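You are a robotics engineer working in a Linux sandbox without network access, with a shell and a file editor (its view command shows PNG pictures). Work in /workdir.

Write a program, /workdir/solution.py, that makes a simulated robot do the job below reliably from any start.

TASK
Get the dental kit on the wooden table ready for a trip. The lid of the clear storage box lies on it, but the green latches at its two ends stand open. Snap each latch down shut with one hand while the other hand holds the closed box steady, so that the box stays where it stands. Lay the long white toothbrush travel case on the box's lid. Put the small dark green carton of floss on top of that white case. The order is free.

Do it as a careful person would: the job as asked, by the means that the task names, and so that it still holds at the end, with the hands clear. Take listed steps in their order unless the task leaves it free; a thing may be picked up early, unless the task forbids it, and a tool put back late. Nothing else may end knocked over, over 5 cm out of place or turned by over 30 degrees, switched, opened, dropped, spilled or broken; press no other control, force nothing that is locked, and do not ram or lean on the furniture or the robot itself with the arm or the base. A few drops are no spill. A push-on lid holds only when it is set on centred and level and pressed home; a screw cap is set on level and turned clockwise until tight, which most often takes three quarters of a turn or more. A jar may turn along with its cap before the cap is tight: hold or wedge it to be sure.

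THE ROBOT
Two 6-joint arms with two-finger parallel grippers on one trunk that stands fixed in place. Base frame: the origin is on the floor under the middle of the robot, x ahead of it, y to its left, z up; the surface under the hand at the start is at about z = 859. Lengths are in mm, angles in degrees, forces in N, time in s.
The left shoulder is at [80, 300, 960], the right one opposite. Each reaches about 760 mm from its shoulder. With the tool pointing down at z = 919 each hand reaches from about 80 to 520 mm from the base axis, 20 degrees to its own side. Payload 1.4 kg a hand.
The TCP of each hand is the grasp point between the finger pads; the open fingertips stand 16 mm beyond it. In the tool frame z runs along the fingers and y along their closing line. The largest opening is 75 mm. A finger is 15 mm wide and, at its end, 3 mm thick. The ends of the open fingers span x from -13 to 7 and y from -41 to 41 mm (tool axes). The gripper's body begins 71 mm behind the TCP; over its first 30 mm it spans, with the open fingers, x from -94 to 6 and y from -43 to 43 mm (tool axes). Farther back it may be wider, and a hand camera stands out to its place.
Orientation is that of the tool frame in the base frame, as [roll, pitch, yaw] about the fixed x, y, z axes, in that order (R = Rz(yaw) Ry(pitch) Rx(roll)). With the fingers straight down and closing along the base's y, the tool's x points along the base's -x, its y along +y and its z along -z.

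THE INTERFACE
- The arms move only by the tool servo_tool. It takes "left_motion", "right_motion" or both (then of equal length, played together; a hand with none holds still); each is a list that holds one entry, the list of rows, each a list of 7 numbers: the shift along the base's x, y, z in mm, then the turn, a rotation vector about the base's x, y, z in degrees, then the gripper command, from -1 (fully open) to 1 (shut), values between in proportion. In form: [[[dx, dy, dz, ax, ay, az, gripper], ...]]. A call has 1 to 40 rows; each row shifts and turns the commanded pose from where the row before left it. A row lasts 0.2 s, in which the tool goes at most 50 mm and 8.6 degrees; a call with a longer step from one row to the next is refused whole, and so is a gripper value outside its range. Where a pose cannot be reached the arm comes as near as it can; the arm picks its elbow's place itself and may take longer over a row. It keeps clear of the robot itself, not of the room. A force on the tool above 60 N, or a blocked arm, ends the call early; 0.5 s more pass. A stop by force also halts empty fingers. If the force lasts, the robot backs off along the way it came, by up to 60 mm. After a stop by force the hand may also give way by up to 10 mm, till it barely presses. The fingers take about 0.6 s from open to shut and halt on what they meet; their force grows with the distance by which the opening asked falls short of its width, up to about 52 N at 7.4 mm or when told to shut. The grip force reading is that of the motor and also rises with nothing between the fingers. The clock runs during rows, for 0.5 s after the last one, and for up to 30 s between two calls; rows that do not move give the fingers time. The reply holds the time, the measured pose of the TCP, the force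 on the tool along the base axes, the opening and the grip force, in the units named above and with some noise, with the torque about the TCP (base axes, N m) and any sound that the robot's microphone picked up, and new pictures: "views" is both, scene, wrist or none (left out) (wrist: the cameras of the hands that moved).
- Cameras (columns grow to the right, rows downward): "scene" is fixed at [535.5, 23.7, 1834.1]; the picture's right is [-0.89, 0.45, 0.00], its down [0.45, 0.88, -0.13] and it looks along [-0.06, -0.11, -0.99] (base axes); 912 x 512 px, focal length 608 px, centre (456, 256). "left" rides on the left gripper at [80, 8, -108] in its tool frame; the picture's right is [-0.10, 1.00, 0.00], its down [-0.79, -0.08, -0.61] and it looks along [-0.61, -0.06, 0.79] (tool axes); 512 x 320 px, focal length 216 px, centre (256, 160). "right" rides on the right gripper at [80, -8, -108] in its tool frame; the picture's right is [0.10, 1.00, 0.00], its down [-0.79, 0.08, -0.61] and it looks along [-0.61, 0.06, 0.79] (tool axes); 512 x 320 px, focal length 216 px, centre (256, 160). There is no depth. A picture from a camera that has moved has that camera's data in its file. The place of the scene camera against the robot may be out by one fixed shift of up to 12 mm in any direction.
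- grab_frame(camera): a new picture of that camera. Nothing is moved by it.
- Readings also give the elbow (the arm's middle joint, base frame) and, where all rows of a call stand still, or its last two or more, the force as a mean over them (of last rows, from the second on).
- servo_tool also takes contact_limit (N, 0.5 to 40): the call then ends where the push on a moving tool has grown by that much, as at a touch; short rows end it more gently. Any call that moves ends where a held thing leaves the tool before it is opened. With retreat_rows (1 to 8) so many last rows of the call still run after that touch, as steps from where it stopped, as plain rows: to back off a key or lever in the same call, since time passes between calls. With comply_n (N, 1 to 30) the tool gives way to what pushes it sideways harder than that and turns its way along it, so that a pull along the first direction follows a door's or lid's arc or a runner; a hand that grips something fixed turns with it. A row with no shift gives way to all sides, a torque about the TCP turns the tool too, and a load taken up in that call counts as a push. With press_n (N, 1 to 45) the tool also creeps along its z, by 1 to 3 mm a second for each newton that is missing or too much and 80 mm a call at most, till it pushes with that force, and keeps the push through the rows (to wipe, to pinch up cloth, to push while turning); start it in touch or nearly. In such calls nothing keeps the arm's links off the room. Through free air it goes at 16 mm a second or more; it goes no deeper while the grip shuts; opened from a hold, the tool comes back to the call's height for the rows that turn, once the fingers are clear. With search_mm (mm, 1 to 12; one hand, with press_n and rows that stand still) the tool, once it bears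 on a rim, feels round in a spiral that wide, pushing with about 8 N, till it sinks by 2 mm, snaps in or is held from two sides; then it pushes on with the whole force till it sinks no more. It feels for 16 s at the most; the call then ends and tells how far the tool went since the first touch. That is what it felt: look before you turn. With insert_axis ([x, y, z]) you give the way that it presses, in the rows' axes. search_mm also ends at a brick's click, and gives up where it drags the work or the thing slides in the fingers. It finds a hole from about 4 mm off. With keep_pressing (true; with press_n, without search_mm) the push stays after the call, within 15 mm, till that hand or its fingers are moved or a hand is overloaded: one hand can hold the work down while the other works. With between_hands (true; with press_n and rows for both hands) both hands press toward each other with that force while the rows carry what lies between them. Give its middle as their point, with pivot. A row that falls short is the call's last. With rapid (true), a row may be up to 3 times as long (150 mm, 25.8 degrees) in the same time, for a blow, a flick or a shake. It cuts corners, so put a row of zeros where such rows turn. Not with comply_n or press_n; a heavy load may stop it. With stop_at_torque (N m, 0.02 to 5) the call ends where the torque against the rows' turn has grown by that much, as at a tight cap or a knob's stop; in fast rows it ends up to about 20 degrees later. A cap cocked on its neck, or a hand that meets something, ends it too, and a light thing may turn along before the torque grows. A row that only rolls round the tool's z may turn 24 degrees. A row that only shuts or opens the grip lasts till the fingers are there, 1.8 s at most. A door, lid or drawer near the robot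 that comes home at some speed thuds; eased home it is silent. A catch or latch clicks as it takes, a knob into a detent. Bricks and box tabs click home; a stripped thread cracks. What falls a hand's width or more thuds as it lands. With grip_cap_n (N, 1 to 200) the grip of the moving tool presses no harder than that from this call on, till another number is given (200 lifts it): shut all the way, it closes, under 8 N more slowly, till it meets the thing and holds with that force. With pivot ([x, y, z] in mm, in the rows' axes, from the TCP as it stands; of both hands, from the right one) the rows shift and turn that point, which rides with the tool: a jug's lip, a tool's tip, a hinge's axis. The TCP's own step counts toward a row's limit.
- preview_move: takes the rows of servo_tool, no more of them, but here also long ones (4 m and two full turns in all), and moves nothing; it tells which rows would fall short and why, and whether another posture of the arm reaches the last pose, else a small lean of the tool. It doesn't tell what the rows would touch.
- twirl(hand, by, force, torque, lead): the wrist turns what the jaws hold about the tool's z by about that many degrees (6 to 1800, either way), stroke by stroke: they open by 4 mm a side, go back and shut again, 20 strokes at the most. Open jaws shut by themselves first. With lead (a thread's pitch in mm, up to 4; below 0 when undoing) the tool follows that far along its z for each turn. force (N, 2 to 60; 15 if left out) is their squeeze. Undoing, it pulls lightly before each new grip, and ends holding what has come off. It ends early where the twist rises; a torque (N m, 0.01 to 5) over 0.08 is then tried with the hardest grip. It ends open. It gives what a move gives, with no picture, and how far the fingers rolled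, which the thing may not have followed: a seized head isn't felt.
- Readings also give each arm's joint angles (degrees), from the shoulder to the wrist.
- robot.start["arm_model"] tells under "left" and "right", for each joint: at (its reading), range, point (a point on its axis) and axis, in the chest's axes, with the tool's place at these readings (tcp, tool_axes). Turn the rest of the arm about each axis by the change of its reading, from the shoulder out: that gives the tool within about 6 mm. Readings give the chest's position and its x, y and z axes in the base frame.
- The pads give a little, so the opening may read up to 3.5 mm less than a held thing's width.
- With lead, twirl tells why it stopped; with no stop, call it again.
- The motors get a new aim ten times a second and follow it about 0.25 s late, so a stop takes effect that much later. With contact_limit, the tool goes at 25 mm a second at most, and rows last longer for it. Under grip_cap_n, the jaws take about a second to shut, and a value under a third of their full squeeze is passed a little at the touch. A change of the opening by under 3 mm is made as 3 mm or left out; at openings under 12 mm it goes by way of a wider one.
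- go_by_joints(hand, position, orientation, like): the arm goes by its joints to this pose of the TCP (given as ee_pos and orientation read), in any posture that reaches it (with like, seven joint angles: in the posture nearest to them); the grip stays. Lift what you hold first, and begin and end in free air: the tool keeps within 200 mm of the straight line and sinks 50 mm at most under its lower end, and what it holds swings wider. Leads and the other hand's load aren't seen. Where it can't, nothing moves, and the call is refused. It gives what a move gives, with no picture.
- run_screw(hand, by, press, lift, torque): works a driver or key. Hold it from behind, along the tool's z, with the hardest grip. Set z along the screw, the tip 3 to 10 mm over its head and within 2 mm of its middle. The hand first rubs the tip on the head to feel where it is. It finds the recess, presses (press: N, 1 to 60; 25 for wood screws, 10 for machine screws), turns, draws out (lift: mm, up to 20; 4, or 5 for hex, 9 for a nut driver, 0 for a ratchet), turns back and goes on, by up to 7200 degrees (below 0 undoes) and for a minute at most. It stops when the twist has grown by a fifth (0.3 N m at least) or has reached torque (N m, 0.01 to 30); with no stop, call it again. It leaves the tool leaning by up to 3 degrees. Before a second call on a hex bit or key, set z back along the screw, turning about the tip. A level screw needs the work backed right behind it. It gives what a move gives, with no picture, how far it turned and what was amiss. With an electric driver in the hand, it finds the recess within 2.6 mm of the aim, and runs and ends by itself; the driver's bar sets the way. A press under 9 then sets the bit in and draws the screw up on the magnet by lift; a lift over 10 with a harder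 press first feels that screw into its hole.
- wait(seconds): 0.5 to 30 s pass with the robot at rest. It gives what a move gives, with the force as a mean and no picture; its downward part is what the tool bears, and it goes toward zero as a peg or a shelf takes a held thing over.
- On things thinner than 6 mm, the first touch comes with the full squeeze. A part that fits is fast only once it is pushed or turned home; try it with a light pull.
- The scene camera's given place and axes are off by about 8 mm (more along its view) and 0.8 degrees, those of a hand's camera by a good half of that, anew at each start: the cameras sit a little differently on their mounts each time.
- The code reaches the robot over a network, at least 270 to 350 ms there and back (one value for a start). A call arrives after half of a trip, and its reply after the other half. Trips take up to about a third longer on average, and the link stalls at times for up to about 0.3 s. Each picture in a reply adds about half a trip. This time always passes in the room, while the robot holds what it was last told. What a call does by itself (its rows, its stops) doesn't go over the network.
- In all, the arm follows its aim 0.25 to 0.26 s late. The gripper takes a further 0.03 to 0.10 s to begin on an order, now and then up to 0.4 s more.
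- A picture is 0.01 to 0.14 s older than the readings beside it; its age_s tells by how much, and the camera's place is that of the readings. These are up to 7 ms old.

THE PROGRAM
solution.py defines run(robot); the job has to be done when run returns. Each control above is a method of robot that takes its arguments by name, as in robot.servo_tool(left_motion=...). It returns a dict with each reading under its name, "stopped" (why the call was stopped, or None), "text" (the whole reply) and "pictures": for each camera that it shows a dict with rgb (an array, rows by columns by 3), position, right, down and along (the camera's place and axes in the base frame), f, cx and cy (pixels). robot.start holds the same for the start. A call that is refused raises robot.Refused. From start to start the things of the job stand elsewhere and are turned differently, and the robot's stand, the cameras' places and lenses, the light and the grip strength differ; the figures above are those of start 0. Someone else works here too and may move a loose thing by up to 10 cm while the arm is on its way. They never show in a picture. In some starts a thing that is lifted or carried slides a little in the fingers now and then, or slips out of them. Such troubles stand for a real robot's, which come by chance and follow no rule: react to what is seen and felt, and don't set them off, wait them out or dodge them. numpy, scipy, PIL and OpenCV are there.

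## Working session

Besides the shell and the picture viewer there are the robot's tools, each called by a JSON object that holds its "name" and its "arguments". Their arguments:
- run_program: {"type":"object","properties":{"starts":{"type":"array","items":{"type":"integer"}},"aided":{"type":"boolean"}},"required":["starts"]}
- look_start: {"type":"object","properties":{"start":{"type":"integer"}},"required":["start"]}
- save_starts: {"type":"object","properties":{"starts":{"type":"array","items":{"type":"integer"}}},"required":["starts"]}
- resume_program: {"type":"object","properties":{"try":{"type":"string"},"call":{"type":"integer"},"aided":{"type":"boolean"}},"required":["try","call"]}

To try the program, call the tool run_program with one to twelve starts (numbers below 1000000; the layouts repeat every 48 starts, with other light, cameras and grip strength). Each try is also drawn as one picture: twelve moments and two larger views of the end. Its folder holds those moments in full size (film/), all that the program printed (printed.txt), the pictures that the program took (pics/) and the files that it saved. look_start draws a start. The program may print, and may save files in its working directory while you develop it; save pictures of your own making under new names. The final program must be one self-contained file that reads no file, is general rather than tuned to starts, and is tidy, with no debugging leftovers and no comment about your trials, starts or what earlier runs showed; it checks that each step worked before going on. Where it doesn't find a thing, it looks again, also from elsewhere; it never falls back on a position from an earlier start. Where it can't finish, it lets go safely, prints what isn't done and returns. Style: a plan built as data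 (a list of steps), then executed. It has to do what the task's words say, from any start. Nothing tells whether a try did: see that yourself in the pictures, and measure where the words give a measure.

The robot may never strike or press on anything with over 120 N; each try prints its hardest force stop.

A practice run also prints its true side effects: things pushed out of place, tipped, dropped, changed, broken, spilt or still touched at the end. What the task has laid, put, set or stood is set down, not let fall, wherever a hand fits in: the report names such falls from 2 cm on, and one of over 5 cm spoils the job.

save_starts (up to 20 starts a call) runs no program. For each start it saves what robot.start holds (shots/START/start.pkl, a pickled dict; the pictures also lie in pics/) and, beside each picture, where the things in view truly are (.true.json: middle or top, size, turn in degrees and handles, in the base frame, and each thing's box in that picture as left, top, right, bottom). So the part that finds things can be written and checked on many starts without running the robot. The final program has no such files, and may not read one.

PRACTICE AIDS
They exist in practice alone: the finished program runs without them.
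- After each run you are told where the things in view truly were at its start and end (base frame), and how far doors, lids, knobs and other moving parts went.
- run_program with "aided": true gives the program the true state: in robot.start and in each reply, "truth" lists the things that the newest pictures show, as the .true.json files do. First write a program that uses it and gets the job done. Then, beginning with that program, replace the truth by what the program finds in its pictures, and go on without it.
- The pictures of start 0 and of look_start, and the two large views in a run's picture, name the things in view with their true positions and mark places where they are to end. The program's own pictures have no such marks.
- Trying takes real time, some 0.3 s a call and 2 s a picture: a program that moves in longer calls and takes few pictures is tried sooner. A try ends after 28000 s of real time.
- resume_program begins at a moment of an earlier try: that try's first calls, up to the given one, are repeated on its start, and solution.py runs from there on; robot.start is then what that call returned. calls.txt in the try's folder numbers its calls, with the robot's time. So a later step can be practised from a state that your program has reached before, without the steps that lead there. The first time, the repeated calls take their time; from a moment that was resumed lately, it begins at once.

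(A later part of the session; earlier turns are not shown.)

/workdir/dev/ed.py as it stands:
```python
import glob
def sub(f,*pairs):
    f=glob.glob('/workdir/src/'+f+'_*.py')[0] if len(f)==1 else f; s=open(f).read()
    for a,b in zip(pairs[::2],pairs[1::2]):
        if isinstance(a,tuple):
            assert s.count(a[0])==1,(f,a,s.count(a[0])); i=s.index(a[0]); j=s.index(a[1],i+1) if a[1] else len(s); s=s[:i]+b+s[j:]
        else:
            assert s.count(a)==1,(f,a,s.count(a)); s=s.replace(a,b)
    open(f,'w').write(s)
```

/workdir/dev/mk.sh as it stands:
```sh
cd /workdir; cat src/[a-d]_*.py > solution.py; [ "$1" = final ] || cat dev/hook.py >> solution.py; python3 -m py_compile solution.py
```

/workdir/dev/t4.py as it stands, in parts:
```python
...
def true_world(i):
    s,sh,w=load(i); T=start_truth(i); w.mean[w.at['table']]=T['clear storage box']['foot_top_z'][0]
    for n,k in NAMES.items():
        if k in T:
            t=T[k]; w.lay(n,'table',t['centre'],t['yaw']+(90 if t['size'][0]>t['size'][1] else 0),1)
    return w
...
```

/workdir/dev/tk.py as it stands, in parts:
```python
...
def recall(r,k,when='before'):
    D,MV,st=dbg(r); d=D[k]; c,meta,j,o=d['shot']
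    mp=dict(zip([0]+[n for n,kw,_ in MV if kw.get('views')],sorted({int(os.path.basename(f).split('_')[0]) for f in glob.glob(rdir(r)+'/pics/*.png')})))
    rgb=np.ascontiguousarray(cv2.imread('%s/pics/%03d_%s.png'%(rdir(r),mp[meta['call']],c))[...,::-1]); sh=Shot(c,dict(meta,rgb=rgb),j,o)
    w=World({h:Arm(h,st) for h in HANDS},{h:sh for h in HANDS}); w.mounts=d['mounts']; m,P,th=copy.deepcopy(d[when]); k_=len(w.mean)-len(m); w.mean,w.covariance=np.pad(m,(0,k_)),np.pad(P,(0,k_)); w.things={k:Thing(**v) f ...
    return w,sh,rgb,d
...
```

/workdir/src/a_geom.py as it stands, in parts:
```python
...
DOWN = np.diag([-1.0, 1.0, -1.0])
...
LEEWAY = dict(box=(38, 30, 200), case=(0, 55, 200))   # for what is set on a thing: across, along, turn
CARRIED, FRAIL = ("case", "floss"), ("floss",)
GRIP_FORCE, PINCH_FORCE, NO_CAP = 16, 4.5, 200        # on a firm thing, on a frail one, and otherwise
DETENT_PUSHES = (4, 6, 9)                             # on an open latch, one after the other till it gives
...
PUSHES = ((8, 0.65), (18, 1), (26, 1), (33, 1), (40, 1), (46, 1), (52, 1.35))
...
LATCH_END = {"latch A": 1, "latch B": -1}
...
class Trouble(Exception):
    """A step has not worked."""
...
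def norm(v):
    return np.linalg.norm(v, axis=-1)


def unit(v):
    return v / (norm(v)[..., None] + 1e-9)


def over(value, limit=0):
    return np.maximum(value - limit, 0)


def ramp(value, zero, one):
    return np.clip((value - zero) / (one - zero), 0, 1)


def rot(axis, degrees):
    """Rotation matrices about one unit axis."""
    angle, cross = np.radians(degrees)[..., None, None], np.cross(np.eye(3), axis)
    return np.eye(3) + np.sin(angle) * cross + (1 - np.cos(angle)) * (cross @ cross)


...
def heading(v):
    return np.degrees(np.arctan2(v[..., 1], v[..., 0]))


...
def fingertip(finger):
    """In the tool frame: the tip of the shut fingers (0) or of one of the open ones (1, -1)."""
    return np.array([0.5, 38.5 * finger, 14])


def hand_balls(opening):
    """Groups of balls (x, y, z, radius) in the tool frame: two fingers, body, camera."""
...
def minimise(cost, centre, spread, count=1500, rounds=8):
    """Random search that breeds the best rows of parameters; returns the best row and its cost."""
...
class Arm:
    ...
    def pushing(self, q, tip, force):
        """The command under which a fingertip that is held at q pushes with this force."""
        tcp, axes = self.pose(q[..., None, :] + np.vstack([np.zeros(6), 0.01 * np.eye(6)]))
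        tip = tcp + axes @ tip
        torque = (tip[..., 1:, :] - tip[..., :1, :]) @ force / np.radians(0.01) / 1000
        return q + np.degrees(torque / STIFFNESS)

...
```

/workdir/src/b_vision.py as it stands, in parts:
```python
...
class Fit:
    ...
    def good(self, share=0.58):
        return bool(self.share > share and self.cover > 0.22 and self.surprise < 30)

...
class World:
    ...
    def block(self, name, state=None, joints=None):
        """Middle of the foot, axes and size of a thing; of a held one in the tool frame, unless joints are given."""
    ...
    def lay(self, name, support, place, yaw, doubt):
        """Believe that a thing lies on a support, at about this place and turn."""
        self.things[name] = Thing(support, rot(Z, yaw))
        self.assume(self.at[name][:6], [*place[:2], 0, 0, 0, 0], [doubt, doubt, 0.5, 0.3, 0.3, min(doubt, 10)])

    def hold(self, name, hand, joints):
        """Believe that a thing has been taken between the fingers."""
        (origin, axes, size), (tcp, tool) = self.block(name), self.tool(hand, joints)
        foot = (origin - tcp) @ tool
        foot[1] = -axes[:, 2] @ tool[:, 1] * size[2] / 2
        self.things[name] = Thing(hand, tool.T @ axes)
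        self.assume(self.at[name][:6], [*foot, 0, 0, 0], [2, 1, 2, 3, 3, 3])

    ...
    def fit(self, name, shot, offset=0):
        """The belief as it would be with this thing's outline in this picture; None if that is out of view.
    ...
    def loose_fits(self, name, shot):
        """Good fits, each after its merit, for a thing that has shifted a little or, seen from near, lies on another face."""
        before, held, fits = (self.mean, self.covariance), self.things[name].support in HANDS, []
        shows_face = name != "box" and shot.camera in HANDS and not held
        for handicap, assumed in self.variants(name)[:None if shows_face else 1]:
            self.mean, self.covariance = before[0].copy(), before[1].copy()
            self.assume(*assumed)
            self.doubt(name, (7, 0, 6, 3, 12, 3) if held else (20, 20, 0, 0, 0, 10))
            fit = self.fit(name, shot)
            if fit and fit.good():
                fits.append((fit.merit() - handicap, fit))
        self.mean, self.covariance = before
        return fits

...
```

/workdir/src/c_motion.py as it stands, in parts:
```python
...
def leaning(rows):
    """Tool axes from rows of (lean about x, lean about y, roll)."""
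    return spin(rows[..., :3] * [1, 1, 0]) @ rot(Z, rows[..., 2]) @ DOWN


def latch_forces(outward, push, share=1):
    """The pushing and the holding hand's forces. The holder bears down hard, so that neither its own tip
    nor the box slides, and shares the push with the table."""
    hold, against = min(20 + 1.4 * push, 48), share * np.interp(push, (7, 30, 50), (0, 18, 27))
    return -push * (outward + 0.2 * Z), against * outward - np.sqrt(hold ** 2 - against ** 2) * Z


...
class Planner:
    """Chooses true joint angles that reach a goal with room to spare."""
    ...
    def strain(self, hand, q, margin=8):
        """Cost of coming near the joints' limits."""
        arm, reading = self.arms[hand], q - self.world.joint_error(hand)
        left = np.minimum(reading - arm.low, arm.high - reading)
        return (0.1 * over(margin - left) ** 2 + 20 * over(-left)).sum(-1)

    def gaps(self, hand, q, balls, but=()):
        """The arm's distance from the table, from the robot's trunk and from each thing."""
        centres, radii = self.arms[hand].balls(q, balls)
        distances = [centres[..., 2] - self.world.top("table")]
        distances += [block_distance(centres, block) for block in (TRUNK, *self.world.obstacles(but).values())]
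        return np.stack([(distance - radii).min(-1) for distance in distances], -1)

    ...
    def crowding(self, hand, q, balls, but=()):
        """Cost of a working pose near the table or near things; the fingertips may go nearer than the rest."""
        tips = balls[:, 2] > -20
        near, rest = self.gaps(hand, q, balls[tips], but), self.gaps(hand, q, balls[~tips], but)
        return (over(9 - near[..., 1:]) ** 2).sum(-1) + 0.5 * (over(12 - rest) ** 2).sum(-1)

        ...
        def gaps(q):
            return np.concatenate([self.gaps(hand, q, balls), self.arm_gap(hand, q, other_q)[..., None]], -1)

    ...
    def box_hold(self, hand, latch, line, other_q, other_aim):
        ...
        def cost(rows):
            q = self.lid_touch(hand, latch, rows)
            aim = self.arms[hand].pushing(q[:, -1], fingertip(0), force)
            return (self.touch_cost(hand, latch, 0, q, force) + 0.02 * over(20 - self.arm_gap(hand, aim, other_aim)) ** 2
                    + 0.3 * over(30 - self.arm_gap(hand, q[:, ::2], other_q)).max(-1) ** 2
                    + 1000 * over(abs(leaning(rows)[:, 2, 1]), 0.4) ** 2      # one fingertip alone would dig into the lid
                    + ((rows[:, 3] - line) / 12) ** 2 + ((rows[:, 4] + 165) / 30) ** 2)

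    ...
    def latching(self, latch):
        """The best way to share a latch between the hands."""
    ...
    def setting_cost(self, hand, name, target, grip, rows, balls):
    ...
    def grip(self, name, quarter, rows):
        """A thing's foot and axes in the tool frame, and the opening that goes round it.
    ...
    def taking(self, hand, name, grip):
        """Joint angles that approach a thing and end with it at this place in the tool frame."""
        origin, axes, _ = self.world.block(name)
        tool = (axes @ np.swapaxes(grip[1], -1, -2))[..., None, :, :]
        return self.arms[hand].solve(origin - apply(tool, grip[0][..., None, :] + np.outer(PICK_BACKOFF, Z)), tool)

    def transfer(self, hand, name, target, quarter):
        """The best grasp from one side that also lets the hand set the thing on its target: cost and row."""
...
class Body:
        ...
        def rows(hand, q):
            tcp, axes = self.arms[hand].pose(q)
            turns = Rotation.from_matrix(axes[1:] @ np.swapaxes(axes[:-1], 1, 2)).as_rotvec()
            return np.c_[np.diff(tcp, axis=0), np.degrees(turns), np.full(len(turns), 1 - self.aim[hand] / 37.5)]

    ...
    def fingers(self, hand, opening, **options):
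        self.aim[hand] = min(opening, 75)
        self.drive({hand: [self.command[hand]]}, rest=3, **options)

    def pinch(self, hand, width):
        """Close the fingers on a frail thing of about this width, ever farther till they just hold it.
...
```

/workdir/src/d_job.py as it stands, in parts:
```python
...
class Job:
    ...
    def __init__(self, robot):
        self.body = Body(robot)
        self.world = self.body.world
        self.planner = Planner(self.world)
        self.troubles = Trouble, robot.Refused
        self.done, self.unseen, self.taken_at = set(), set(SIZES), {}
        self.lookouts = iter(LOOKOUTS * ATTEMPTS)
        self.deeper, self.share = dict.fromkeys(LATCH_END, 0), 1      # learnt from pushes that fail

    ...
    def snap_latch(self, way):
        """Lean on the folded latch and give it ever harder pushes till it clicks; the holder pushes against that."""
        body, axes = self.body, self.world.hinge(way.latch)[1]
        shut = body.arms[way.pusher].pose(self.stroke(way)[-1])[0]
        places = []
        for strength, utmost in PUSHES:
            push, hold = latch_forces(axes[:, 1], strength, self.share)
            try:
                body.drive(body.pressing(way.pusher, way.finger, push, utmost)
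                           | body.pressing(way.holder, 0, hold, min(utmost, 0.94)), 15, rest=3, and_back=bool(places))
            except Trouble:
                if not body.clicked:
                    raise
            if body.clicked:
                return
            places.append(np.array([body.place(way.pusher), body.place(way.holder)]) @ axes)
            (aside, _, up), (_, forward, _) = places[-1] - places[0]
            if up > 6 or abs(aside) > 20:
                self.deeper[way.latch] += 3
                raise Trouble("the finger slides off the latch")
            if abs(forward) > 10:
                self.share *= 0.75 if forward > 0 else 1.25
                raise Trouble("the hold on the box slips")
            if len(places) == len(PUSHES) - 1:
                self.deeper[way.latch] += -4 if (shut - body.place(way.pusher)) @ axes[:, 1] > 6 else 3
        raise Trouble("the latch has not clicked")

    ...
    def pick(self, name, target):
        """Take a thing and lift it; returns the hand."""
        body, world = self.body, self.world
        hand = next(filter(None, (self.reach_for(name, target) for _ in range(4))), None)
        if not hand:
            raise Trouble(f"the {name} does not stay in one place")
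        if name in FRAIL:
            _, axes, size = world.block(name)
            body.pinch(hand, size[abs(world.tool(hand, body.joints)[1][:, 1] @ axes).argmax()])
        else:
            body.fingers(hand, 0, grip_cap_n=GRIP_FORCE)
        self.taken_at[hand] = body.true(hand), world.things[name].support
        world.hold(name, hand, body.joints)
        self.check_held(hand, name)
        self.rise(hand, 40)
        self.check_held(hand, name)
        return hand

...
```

```bash
cd /workdir/dev && cat > t76.py <<'E'
import os; os.environ['OMP_NUM_THREADS']=os.environ['OPENBLAS_NUM_THREADS']='1'
from t4 import *
from multiprocessing import Pool
def one(i):
    w=true_world(i); P=Planner(w); o=[]
    for n,tg,h in(('case','box','right'),('floss','case','left')):
        (c,r),q=min(((P.transfer(h,n,tg,q),q) for q in((1,3) if n=='case' else range(4))),key=lambda x:x[0][0])
        g,op=P.grip(n,q,r); Q=P.taking(h,n,g); gap=P.gaps(h,Q[1:],np.vstack(hand_balls(op)),(n,))[:,1:].min()
        if n=='floss': o.append('%s c%.0f %s gap%.0f'%('LN'[q%2],c,r[:4].round().astype(int),gap))
        b=w.block(tg); w.lay(n,tg,b[0]+b[1][:,:2]@r[4:6],heading(b[1][:,0])+r[6],1)
    return '%d %s'%(i,' '.join(o[0].split()))
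print(*Pool(2).map(one,range(36)),sep=' | ')
E
python3 t76.py; cat > e2.py <<'E'
from ed import sub
sub('c',('''        size = self.world.block(name)[2]
        tool = rot(Z, 90 * quarter''','''        tip = middle + tool'''),
'''        size = self.world.block(name)[2]
        tool = rot(Z, 90 * quarter + rows[..., 2]) @ rot(X, rows[..., 1]) @ rot(Y, rows[..., 0]) @ DOWN
        opening = min(size[1 - quarter % 2] + SPARE_OPENING[name], 75)
        height = 4.5 + 5.5 * abs(tool[..., 2, 0]) + over(opening / 2 * abs(tool[..., 2, 1]), 2.5)
        middle = rows[..., 3:4] * rot(Z, 90 * quarter)[:, 0] + size[2] / 2 * Z
''',
'''        give = 0.7 if name in FRAIL else 1
''','''        length = self.world.block(name)[2][quarter % 2]
''',
'((rows[:, :4] / [18, 150 / opening * give, 3 * give, 12]) ** 2).sum(-1)','((rows[:, :4] / GRIP_LEEWAY[name]) ** 2).sum(-1)',
'[55, 22, 18, 60, *LEEWAY[target]]','[55, 22, 18, 0.3 * length, *LEEWAY[target]]',
'shift along the thing)','shift along the gripped faces)')
sub('a','''DETENT_PUSHES =''','''SPARE_OPENING = dict(case=26, floss=18)
GRIP_LEEWAY = dict(case=(18, 2, 3, 12), floss=(18, 0.8, 0.8, 2.5))    # tilt, roll, turn, shift; askew, a carton jams
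DETENT_PUSHES =''')
E
python3 e2.py; echo; python3 t76.py
```

```text
0 N c29 [-44 0 0 0] gap28 | 1 N c30 [-44 0 0 4] gap57 | 2 N c29 [-41 0 0 0] gap43 | 3 N c29 [-41 0 0 0] gap75 | 4 N c31 [-43 0 0 0] gap72 | 5 N c28 [-39 0 0 0] gap24 | 6 N c40 [-46 0 1 10] gap121 | 7 N c29 [-44 0 0 1] gap12 | 8 N c27 [-38 0 0 0] gap18 | 9 L c65 [21 -7 6 10] gap22 | 10 N c24 [22 0 0 1] gap55 | 11 L c35 [-41 0 0 0] gap50 | 12 N c24 [19 0 0 -1] gap39 | 13 L c33 [-39 0 0 0] gap9 | 14 N c31 [-45 0 0 0] gap60 | 15 N c26 [-33 0 0 1] gap9 | 16 L c32 [-38 0 0 0] gap41 | 17 N c26 [-32 0 0 0] gap56 | 18 N c27 [-35 0 0 0] gap44 | 19 N c31 [-44 0 0 0] gap56 | 20 L c32 [-34 0 0 0] gap24 | 21 N c25 [-33 0 0 1] gap20 | 22 N c27 [-30 -1 -1 0] gap12 | 23 N c27 [-33 0 0 1] gap29 | 24 N c42 [-37 -5 -1 1] gap11 | 25 L c35 [-45 0 0 -3] gap39 | 26 L c34 [-39 0 0 0] gap27 | 27 N c29 [-42 0 0 0] gap65 | 28 N c31 [-44 0 0 0] gap15 | 29 N c28 [-34 1 0 1] gap54 | 30 N c24 [-24 0 0 0] gap20 | 31 L c30 [-26 0 0 0] gap19 | 32 N c30 [-40 0 0 0] gap37 | 33 N c26 [-33 0 0 0] gap14 | 34 N c30 [-43 0 0 0] gap14 | 35 N c24 [-23 0 0 0] gap12

0 N c26 [-44 0 0 0] gap32 | 1 N c27 [-43 0 0 -1] gap57 | 2 N c25 [-40 0 0 0] gap45 | 3 N c26 [-43 0 0 0] gap75 | 4 N c29 [-44 0 0 0] gap71 | 5 N c24 [-39 0 0 0] gap26 | 6 N c38 [-45 0 0 -2] gap122 | 7 N c25 [-40 0 0 0] gap12 | 8 N c23 [-39 0 0 0] gap22 | 9 N c141 [-22 -5 -1 3] gap3 | 10 N c21 [23 0 0 0] gap58 | 11 L c31 [-40 0 0 0] gap51 | 12 N c20 [18 0 0 0] gap42 | 13 L c30 [-40 0 0 0] gap10 | 14 N c28 [-45 0 0 0] gap60 | 15 N c23 [-33 0 0 0] gap12 | 16 N c30 [-45 0 0 0] gap12 | 17 N c23 [-31 0 0 0] gap59 | 18 N c21 [-27 0 0 0] gap32 | 19 N c30 [-45 0 0 0] gap58 | 20 L c29 [-34 0 0 0] gap24 | 21 N c22 [-32 0 0 0] gap23 | 22 N c26 [-27 0 -1 1] gap12 | 23 N c24 [-33 0 0 0] gap29 | 24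 L c31 [-44 0 0 -1] gap8 | 25 L c32 [-45 0 0 1] gap39 | 26 L c30 [-38 0 0 0] gap31 | 27 N c26 [-41 0 0 0] gap69 | 28 N c28 [-44 0 0 0] gap19 | 29 N c25 [-35 0 0 0] gap58 | 30 N c21 [-24 0 0 0] gap24 | 31 L c27 [-26 0 0 0] gap23 | 32 N c27 [-42 0 0 0] gap41 | 33 N c23 [-33 0 0 0] gap14 | 34 N c27 [-41 0 0 1] gap19 | 35 N c20 [-23 0 0 -1] gap12
```

```bash
cd /workdir/dev && cat > t77.py <<'E'
from t4 import *
for src in sys.argv[1:]:
    if ':' in src:
        r,k=src.split('/'); w=recall(r,int(k))[0]; P=Planner(w)
    else:
        w=true_world(int(src)); P=Planner(w)
        (c,r),q=min(((P.transfer('right','case','box',q),q) for q in(1,3)),key=lambda x:x[0][0]); b=w.block('box'); w.lay('case','box',b[0]+b[1][:,:2]@r[4:6],heading(b[1][:,0])+r[6],1)
    for n in('floss','lozenges'): o,A,s=w.block(n); print(n,o,heading(A[:,0]).round(),s)
    h,n,tg='left','floss','case'
    for q in range(4):
        c,r=P.transfer(h,n,tg,q); R=r[None]; g,op=P.grip(n,q,R); Q=P.taking(h,n,g); b=np.vstack(hand_balls(op))
        print(q,round(c),r.round(1),'strain',P.strain(h,Q)[0],'crowd',P.crowding(h,Q[:,1:],b,(n,))[0],'set',P.setting_cost(h,n,tg,g,R[:,4:],b),'q',Q[0,2].round(),[P.gaps(h,Q[0,2],x,(n,))[1:].min().round() for x in hand_balls(op)])
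E
python3 t77.py 9 055:105/29 6
```

```text
floss [579. 294. 857.] 93.0 [29.  44.  19.3]
lozenges [564. 248. 857.] -91.0 [24.  49.5 41.5]
0 143 [14.6 -7.8  2.9  0.6  0.  18.  11.1] strain [6.4 0.  0. ] crowd [0. 0.] set [2.9] q [-9. 54. 53. 66. 75. 87.] [np.float64(25.0), np.float64(39.0), np.float64(57.0), np.float64(81.0)]
1 1651 [30.6  7.8  7.9 13.2  0.   0.1 34.4] strain [1241.1 1241.1 1241.1] crowd [  9.  167.1] set [1.9] q [   2.   24.  114.   11.   90. -165.] [np.float64(-1.0), np.float64(52.0), np.float64(30.0), np.float64(84.0)]
2 153 [-22.8   8.2   2.4   2.4   0.   27.   26.6] strain [6.4 0.  0. ] crowd [0. 0.] set [4.4] q [ -2.  51.  53.  66.  68. -87.] [np.float64(31.0), np.float64(13.0), np.float64(47.0), np.float64(85.0)]
3 141 [-21.9  -4.7  -1.    3.1   0.   34.4   3.2] strain [0. 0. 0.] crowd [ 0.  78.5] set [5.7] q [-1. 48. 60. 50. 86.  3.] [np.float64(57.0), np.float64(3.0), np.float64(36.0), np.float64(81.0)]
floss [578.1 293.4 859. ] -87.0 [28.6 44.2 19.2]
lozenges [562.5 247.7 858.7] -91.0 [24.  50.  40.2]
0 154 [ -24.6    8.2    2.8    2.7    0.    18.  -152.5] strain [6.4 0.  0. ] crowd [0. 0.] set [2.8] q [ -3.  51.  54.  66.  66. -87.] [np.float64(31.0), np.float64(14.0), np.float64(49.0), np.float64(85.0)]
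1 135 [ -22.1   -4.5   -0.9    2.4    0.    34.6 -176.9] strain [0. 0. 0.] crowd [ 0.  75.1] set [5.7] q [-1. 47. 61. 49. 86.  3.] [np.float64(57.0), np.float64(2.0), np.float64(38.0), np.float64(82.0)]
2 143 [  16.    -7.7    3.1   -0.3    0.    17.9 -169.6] strain [6.4 0.  0. ] crowd [0. 0.] set [2.8] q [-10.  54.  53.  66.  74.  86.] [np.float64(24.0), np.float64(38.0), np.float64(58.0), np.float64(81.0)]
3 1588 [  32.8    8.     7.8   13.3    0.    34.6 -147.4] strain [1170.5 1173.  1174.4] crowd [  8. 161.] set [7.] q [   2.   23.  116.    7.   91. -165.] [np.float64(-1.0), np.float64(52.0), np.float64(31.0), np.float64(77.0)]
floss [497. 195. 851.] -109.0 [29.  44.  19.3]
lozenges [640. 149. 851.] -87.0 [24.  49.5 41.5]
0 242 [-44.    8.1   7.7  -1.3   0.  -25.8 -13.5] strain [10.2  0.   0. ] crowd [0. 0.] set [6.8] q [   1.   41.   78.   64.   45. -105.] [np.float64(90.0), np.float64(97.0), np.float64(97.0), np.float64(97.0)]
1 38 [-45.5  -0.2  -0.2  -2.3   0.  -16.1 -77.1] strain [0. 0. 0.] crowd [0.  0.2] set [11.3] q [ 12.  15. 123.  -4.  85.  -5.] [np.float64(122.0), np.float64(122.0), np.float64(122.0), np.float64(122.0)]
2 65 [-45.3  -3.1  -2.4  -2.6   0.  -11.4 194.7] strain [6.5 0.  0. ] crowd [0. 0.] set [1.4] q [ 26.  42.  76.  64. 135.  97.] [np.float64(72.0), np.float64(72.0), np.float64(72.0), np.float64(72.0)]
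3 1488 [  36.8  -10.8  -11.7   12.4    0.   -17.6 -123.9] strain [944.3 970.8 984.5] crowd [ 0.  30.9] set [23.3] q [  9.  12. 138.  -8.  85. 156.] [np.float64(124.0), np.float64(124.0), np.float64(124.0), np.float64(124.0)]
```

```bash
cd /workdir/dev && cat > e3.py <<'E'
from ed import sub
sub('a',('GRIP_FORCE, PINCH_FORCE, NO_CAP','DETENT_PUSHES ='),
'''GRIP_FORCE, PINCH_FORCE, NO_CAP = dict(case=16, floss=4), 4.5, 200
SPARE_OPENING = dict(case=26, floss=20)
''')
sub('c','((rows[:, :4] / GRIP_LEEWAY[name]) ** 2).sum(-1) + opening / 2.5)',
'''((rows[:, :4] / [18, 150 / opening, 3, length / 16]) ** 2).sum(-1) + opening / 2.5
                    + 25 * (name in FRAIL) * ramp(norm(rows[:, 1:3]), 0.5, 4))''',
'def latch_forces(outward, push, share=1):','def latch_forces(outward, push, slant=0):',
'share * np.interp(push, (7, 30, 50), (0, 18, 27))','np.interp(push, (7, 30, 50), (0, 18, 27))',
'against * outward - np.sqrt(hold ** 2 - against ** 2) * Z','against * outward + np.sqrt(hold ** 2 - against ** 2) * (slant - Z)',
'''            aim = self.arms[hand].pushing(q[:, -1], fingertip(0), force)
''','''            aim, up = self.arms[hand].pushing(q[:, -1], fingertip(0), force), leaning(rows)[:, 2]
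''',
'''+ 1000 * over(abs(leaning(rows)[:, 2, 1]), 0.4) ** 2      # one fingertip alone would dig into the lid''',
'''+ 1000 * (over(abs(up[:, 1]), 0.4) ** 2 + over(-up[:, 0], 0.1) ** 2)    # both pads' ends are to bear''')
sub('b','''            if fit and fit.good():
                fits.append''','''            if fit and (fit.good(0.85) if handicap > 0 else fit.good()):
                fits.append''')
sub('d','self.deeper, self.share = dict.fromkeys(LATCH_END, 0), 1      # learnt','self.deeper, self.slant = dict.fromkeys(LATCH_END, 0), dict.fromkeys(LATCH_END, 0)    # learnt',
'strength, self.share)','strength, self.slant[way.latch])',
('''            (aside, _, up), (_, forward, _) =''','''            if len(places) == len(PUSHES) - 1'''),
'''            (aside, _, up), crept = places[-1] - places[0]
            if norm(crept[:2]) > 3 + 1.5 * len(places):
                self.slant[way.latch] -= 0.12 * axes[:, :2] @ unit(crept[:2])
                raise Trouble("the hold on the box slips")
            if up > 6 or abs(aside) > 20:
                self.deeper[way.latch] += 3
                raise Trouble("the finger slides off the latch")
''',
('''        if name in FRAIL:
            _, axes''','''        self.taken_at[hand] ='''),
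'''        _, axes, size = world.block(name)
        square = abs(world.tool(hand, body.joints)[1][:, 1] @ axes)
        if name in FRAIL and square.max() > np.cos(np.radians(4)):
            body.pinch(hand, size[square.argmax()])
        else:       # this grip follows a thing that is taken askew and settles later
            body.fingers(hand, 0, grip_cap_n=GRIP_FORCE[name])
''')
E
python3 e3.py; sh mk.sh; python3 t76.py; cat > t78.py <<'E'
import os; os.environ['OMP_NUM_THREADS']=os.environ['OPENBLAS_NUM_THREADS']='1'
from t4 import *
from multiprocessing import Pool
def one(i):
    w=true_world(i); P=Planner(w); o=[]
    for l in LATCH_END:
        y=P.latching(l); n=-leaning(y.hold)[2]
        if n[2]<np.cos(np.radians(30)) or n[0]>.08: o.append('%s%s %.2f %.2f @%.0f %.0f'%(l[-1],y.holder[0],n[0],n[1],y.hold[3]-y.push[3],y.hold[4]))
        w.mean[w.at[l]]=0
    return '%d %s'%(i,' '.join(o)) if o else ''
print(*filter(None,Pool(2).map(one,range(36))),sep=' | ')
E
timeout 500 python3 t78.py
```

```text
0 N c27 [-43 0 0 -1] gap31 | 1 N c27 [-43 0 0 -1] gap56 | 2 N c26 [-40 0 0 0] gap44 | 3 N c27 [-41 0 0 0] gap75 | 4 N c29 [-43 0 0 0] gap72 | 5 N c25 [-39 0 0 -1] gap26 | 6 N c64 [-46 -7 -1 -2] gap122 | 7 N c26 [-41 0 0 -1] gap12 | 8 N c24 [-37 0 0 0] gap20 | 9 N c66 [-23 -13 -2 1] gap8 | 10 N c22 [22 0 0 0] gap57 | 11 L c32 [-40 0 0 0] gap51 | 12 N c21 [19 0 0 1] gap42 | 13 L c31 [-39 0 0 0] gap10 | 14 N c29 [-45 0 0 0] gap61 | 15 N c23 [-32 0 0 0] gap10 | 16 L c30 [-38 0 0 0] gap43 | 17 N c24 [-31 0 0 0] gap58 | 18 N c22 [-26 0 0 0] gap30 | 19 N c30 [-45 0 0 0] gap58 | 20 L c30 [-34 0 0 -1] gap24 | 21 N c23 [-32 0 0 0] gap22 | 22 N c27 [-26 0 0 1] gap11 | 23 N c25 [-33 0 0 0] gap29 | 24 L c34 [-45 0 0 -2] gap8 | 25 L c37 [-44 0 0 -1] gap39 | 26 L c31 [-37 0 0 0] gap29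 | 27 N c27 [-42 0 0 0] gap68 | 28 N c28 [-44 0 0 0] gap18 | 29 N c26 [-36 0 0 0] gap59 | 30 N c21 [-23 0 0 0] gap23 | 31 L c28 [-26 0 0 0] gap22 | 32 N c28 [-42 0 0 0] gap41 | 33 N c24 [-32 0 0 0] gap16 | 34 N c28 [-41 0 0 1] gap18 | 35 N c21 [-22 0 0 0] gap12
3 Al -0.38 0.40 @20 -114 | 6 Al -0.39 0.39 @38 -135 | 9 Br -0.44 -0.41 @-18 -112 | 11 Br -0.47 -0.41 @-11 -101 | 12 Al 0.09 0.15 @0 -168 | 13 Ar -0.39 -0.44 @-11 -90 | 14 Al -0.40 0.41 @21 -134 | 15 Al -0.47 0.42 @23 -118 | 20 Al -0.49 0.41 @17 -94 | 21 Br -0.46 -0.41 @-21 -103 | 22 Br 0.10 -0.27 @1 -171 | 26 Al -0.52 0.42 @20 -90 | 27 Br 0.10 -0.26 @-0 -171 | 28 Al -0.36 0.41 @17 -132 Br 0.09 -0.38 @-1 -171 | 30 Al 0.10 0.30 @0 -176 Br -0.38 -0.41 @-17 -117 | 31 Al 0.10 0.30 @-1 -173 | 33 Al -0.42 0.41 @10 -123 | 35 Bl -0.31 0.41 @1 -93
```

```bash
cd /workdir/dev && cat > e4.py <<'E'
from ed import sub
sub('c','''((rows[:, :4] / [18, 150 / opening, 3, length / 16]) ** 2).sum(-1) + opening / 2.5
                    + 25 * (name in FRAIL) * ramp(norm(rows[:, 1:3]), 0.5, 4))''','''((rows[:, :4] / [18, 2, 3, length / 16]) ** 2).sum(-1) + opening / 2.5)''',
('        row, least = minimise(cost, np.zeros(7)','\n\n# ------'),
'''        def best(skew, handicap):
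            row, least = minimise(cost, np.zeros(7), [55, skew, skew, 0.3 * length, *LEEWAY[target]], 2400, 10)
            return least + handicap, row

        return min(best(0, 0), best(20, 25), key=lambda way: way[0]) if name in FRAIL else best(20, 0)
''')
E
python3 e4.py; sh mk.sh; python3 t76.py; (timeout 280 python3 mock.py 3:ms 9:st & timeout 280 python3 mock.py 19:mst 24:sm; wait)
```

```text
0 N c27 [-44 0 0 0] gap31 | 1 N c27 [-43 0 0 0] gap56 | 2 N c26 [-40 0 0 0] gap43 | 3 N c27 [-41 0 0 0] gap75 | 4 N c28 [-43 0 0 0] gap71 | 5 N c25 [-40 0 0 0] gap25 | 6 N c36 [-45 0 0 -2] gap122 | 7 N c26 [-41 0 0 0] gap12 | 8 N c24 [-38 0 0 0] gap21 | 9 L c71 [22 -7 8 0] gap21 | 10 N c22 [23 0 0 0] gap57 | 11 L c32 [-41 0 0 0] gap51 | 12 N c21 [19 0 0 0] gap41 | 13 L c31 [-39 0 0 0] gap10 | 14 N c29 [-45 0 0 0] gap60 | 15 N c23 [-31 0 0 0] gap10 | 16 L c30 [-38 0 0 0] gap43 | 17 N c24 [-32 0 0 0] gap59 | 18 N c24 [-33 0 0 0] gap42 | 19 N c29 [-45 0 0 0] gap58 | 20 L c30 [-35 0 0 0] gap25 | 21 N c23 [-32 0 0 0] gap22 | 22 L c27 [-24 0 0 0] gap25 | 23 N c25 [-34 0 0 0] gap29 | 24 L c34 [-45 0 0 -2] gap8 | 25 L c34 [-45 0 0 -1] gap40 | 26 L c31 [-38 0 0 0] gap30 | 27 N c27 [-41 0 0 0] gap68 | 28 N c29 [-44 0 0 0] gap18 | 29 N c26 [-35 0 0 0] gap58 | 30 N c21 [-24 0 0 0] gap23 | 31 L c28 [-27 0 0 0] gap22 | 32 N c27 [-41 0 0 0] gap40 | 33 N c24 [-33 0 0 0] gap13 | 34 N c27 [-43 0 0 0] gap17 | 35 N c21 [-23 0 0 0] gap12
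== 19:mst
  move floss [ 9.2 16.3  0. ]
  slip case table
  | [0.0, 0.0] | ('box', array([19.,  4.])) | ('case', array([-1., -1.])) |  | t246 cpu43 | the case is not squarely between the fingers #67
== 3:ms
  move case [-55.6   6.6   0. ]
  slip case table
  | [0.0, 0.0] | ('box', array([4., 5.])) | ('case', array([-0.,  1.])) |  | t238 cpu46 | the case is not squarely between the fingers #71
== 9:st
  slip case table
  | [0.0, 0.0] | ('box', array([ 4., -2.])) | ('case', array([-0.,  2.])) |  | t231 cpu44 | the case is not squarely between the fingers #67
== 24:sm
  move floss [-39.6 -39.3   0. ]
  slip case table
  | [0.0, 0.0] | ('box', array([20.,  3.])) | ('case', array([-0.,  5.])) |  | t243 cpu50 | the case is not squarely between the fingers #67
```

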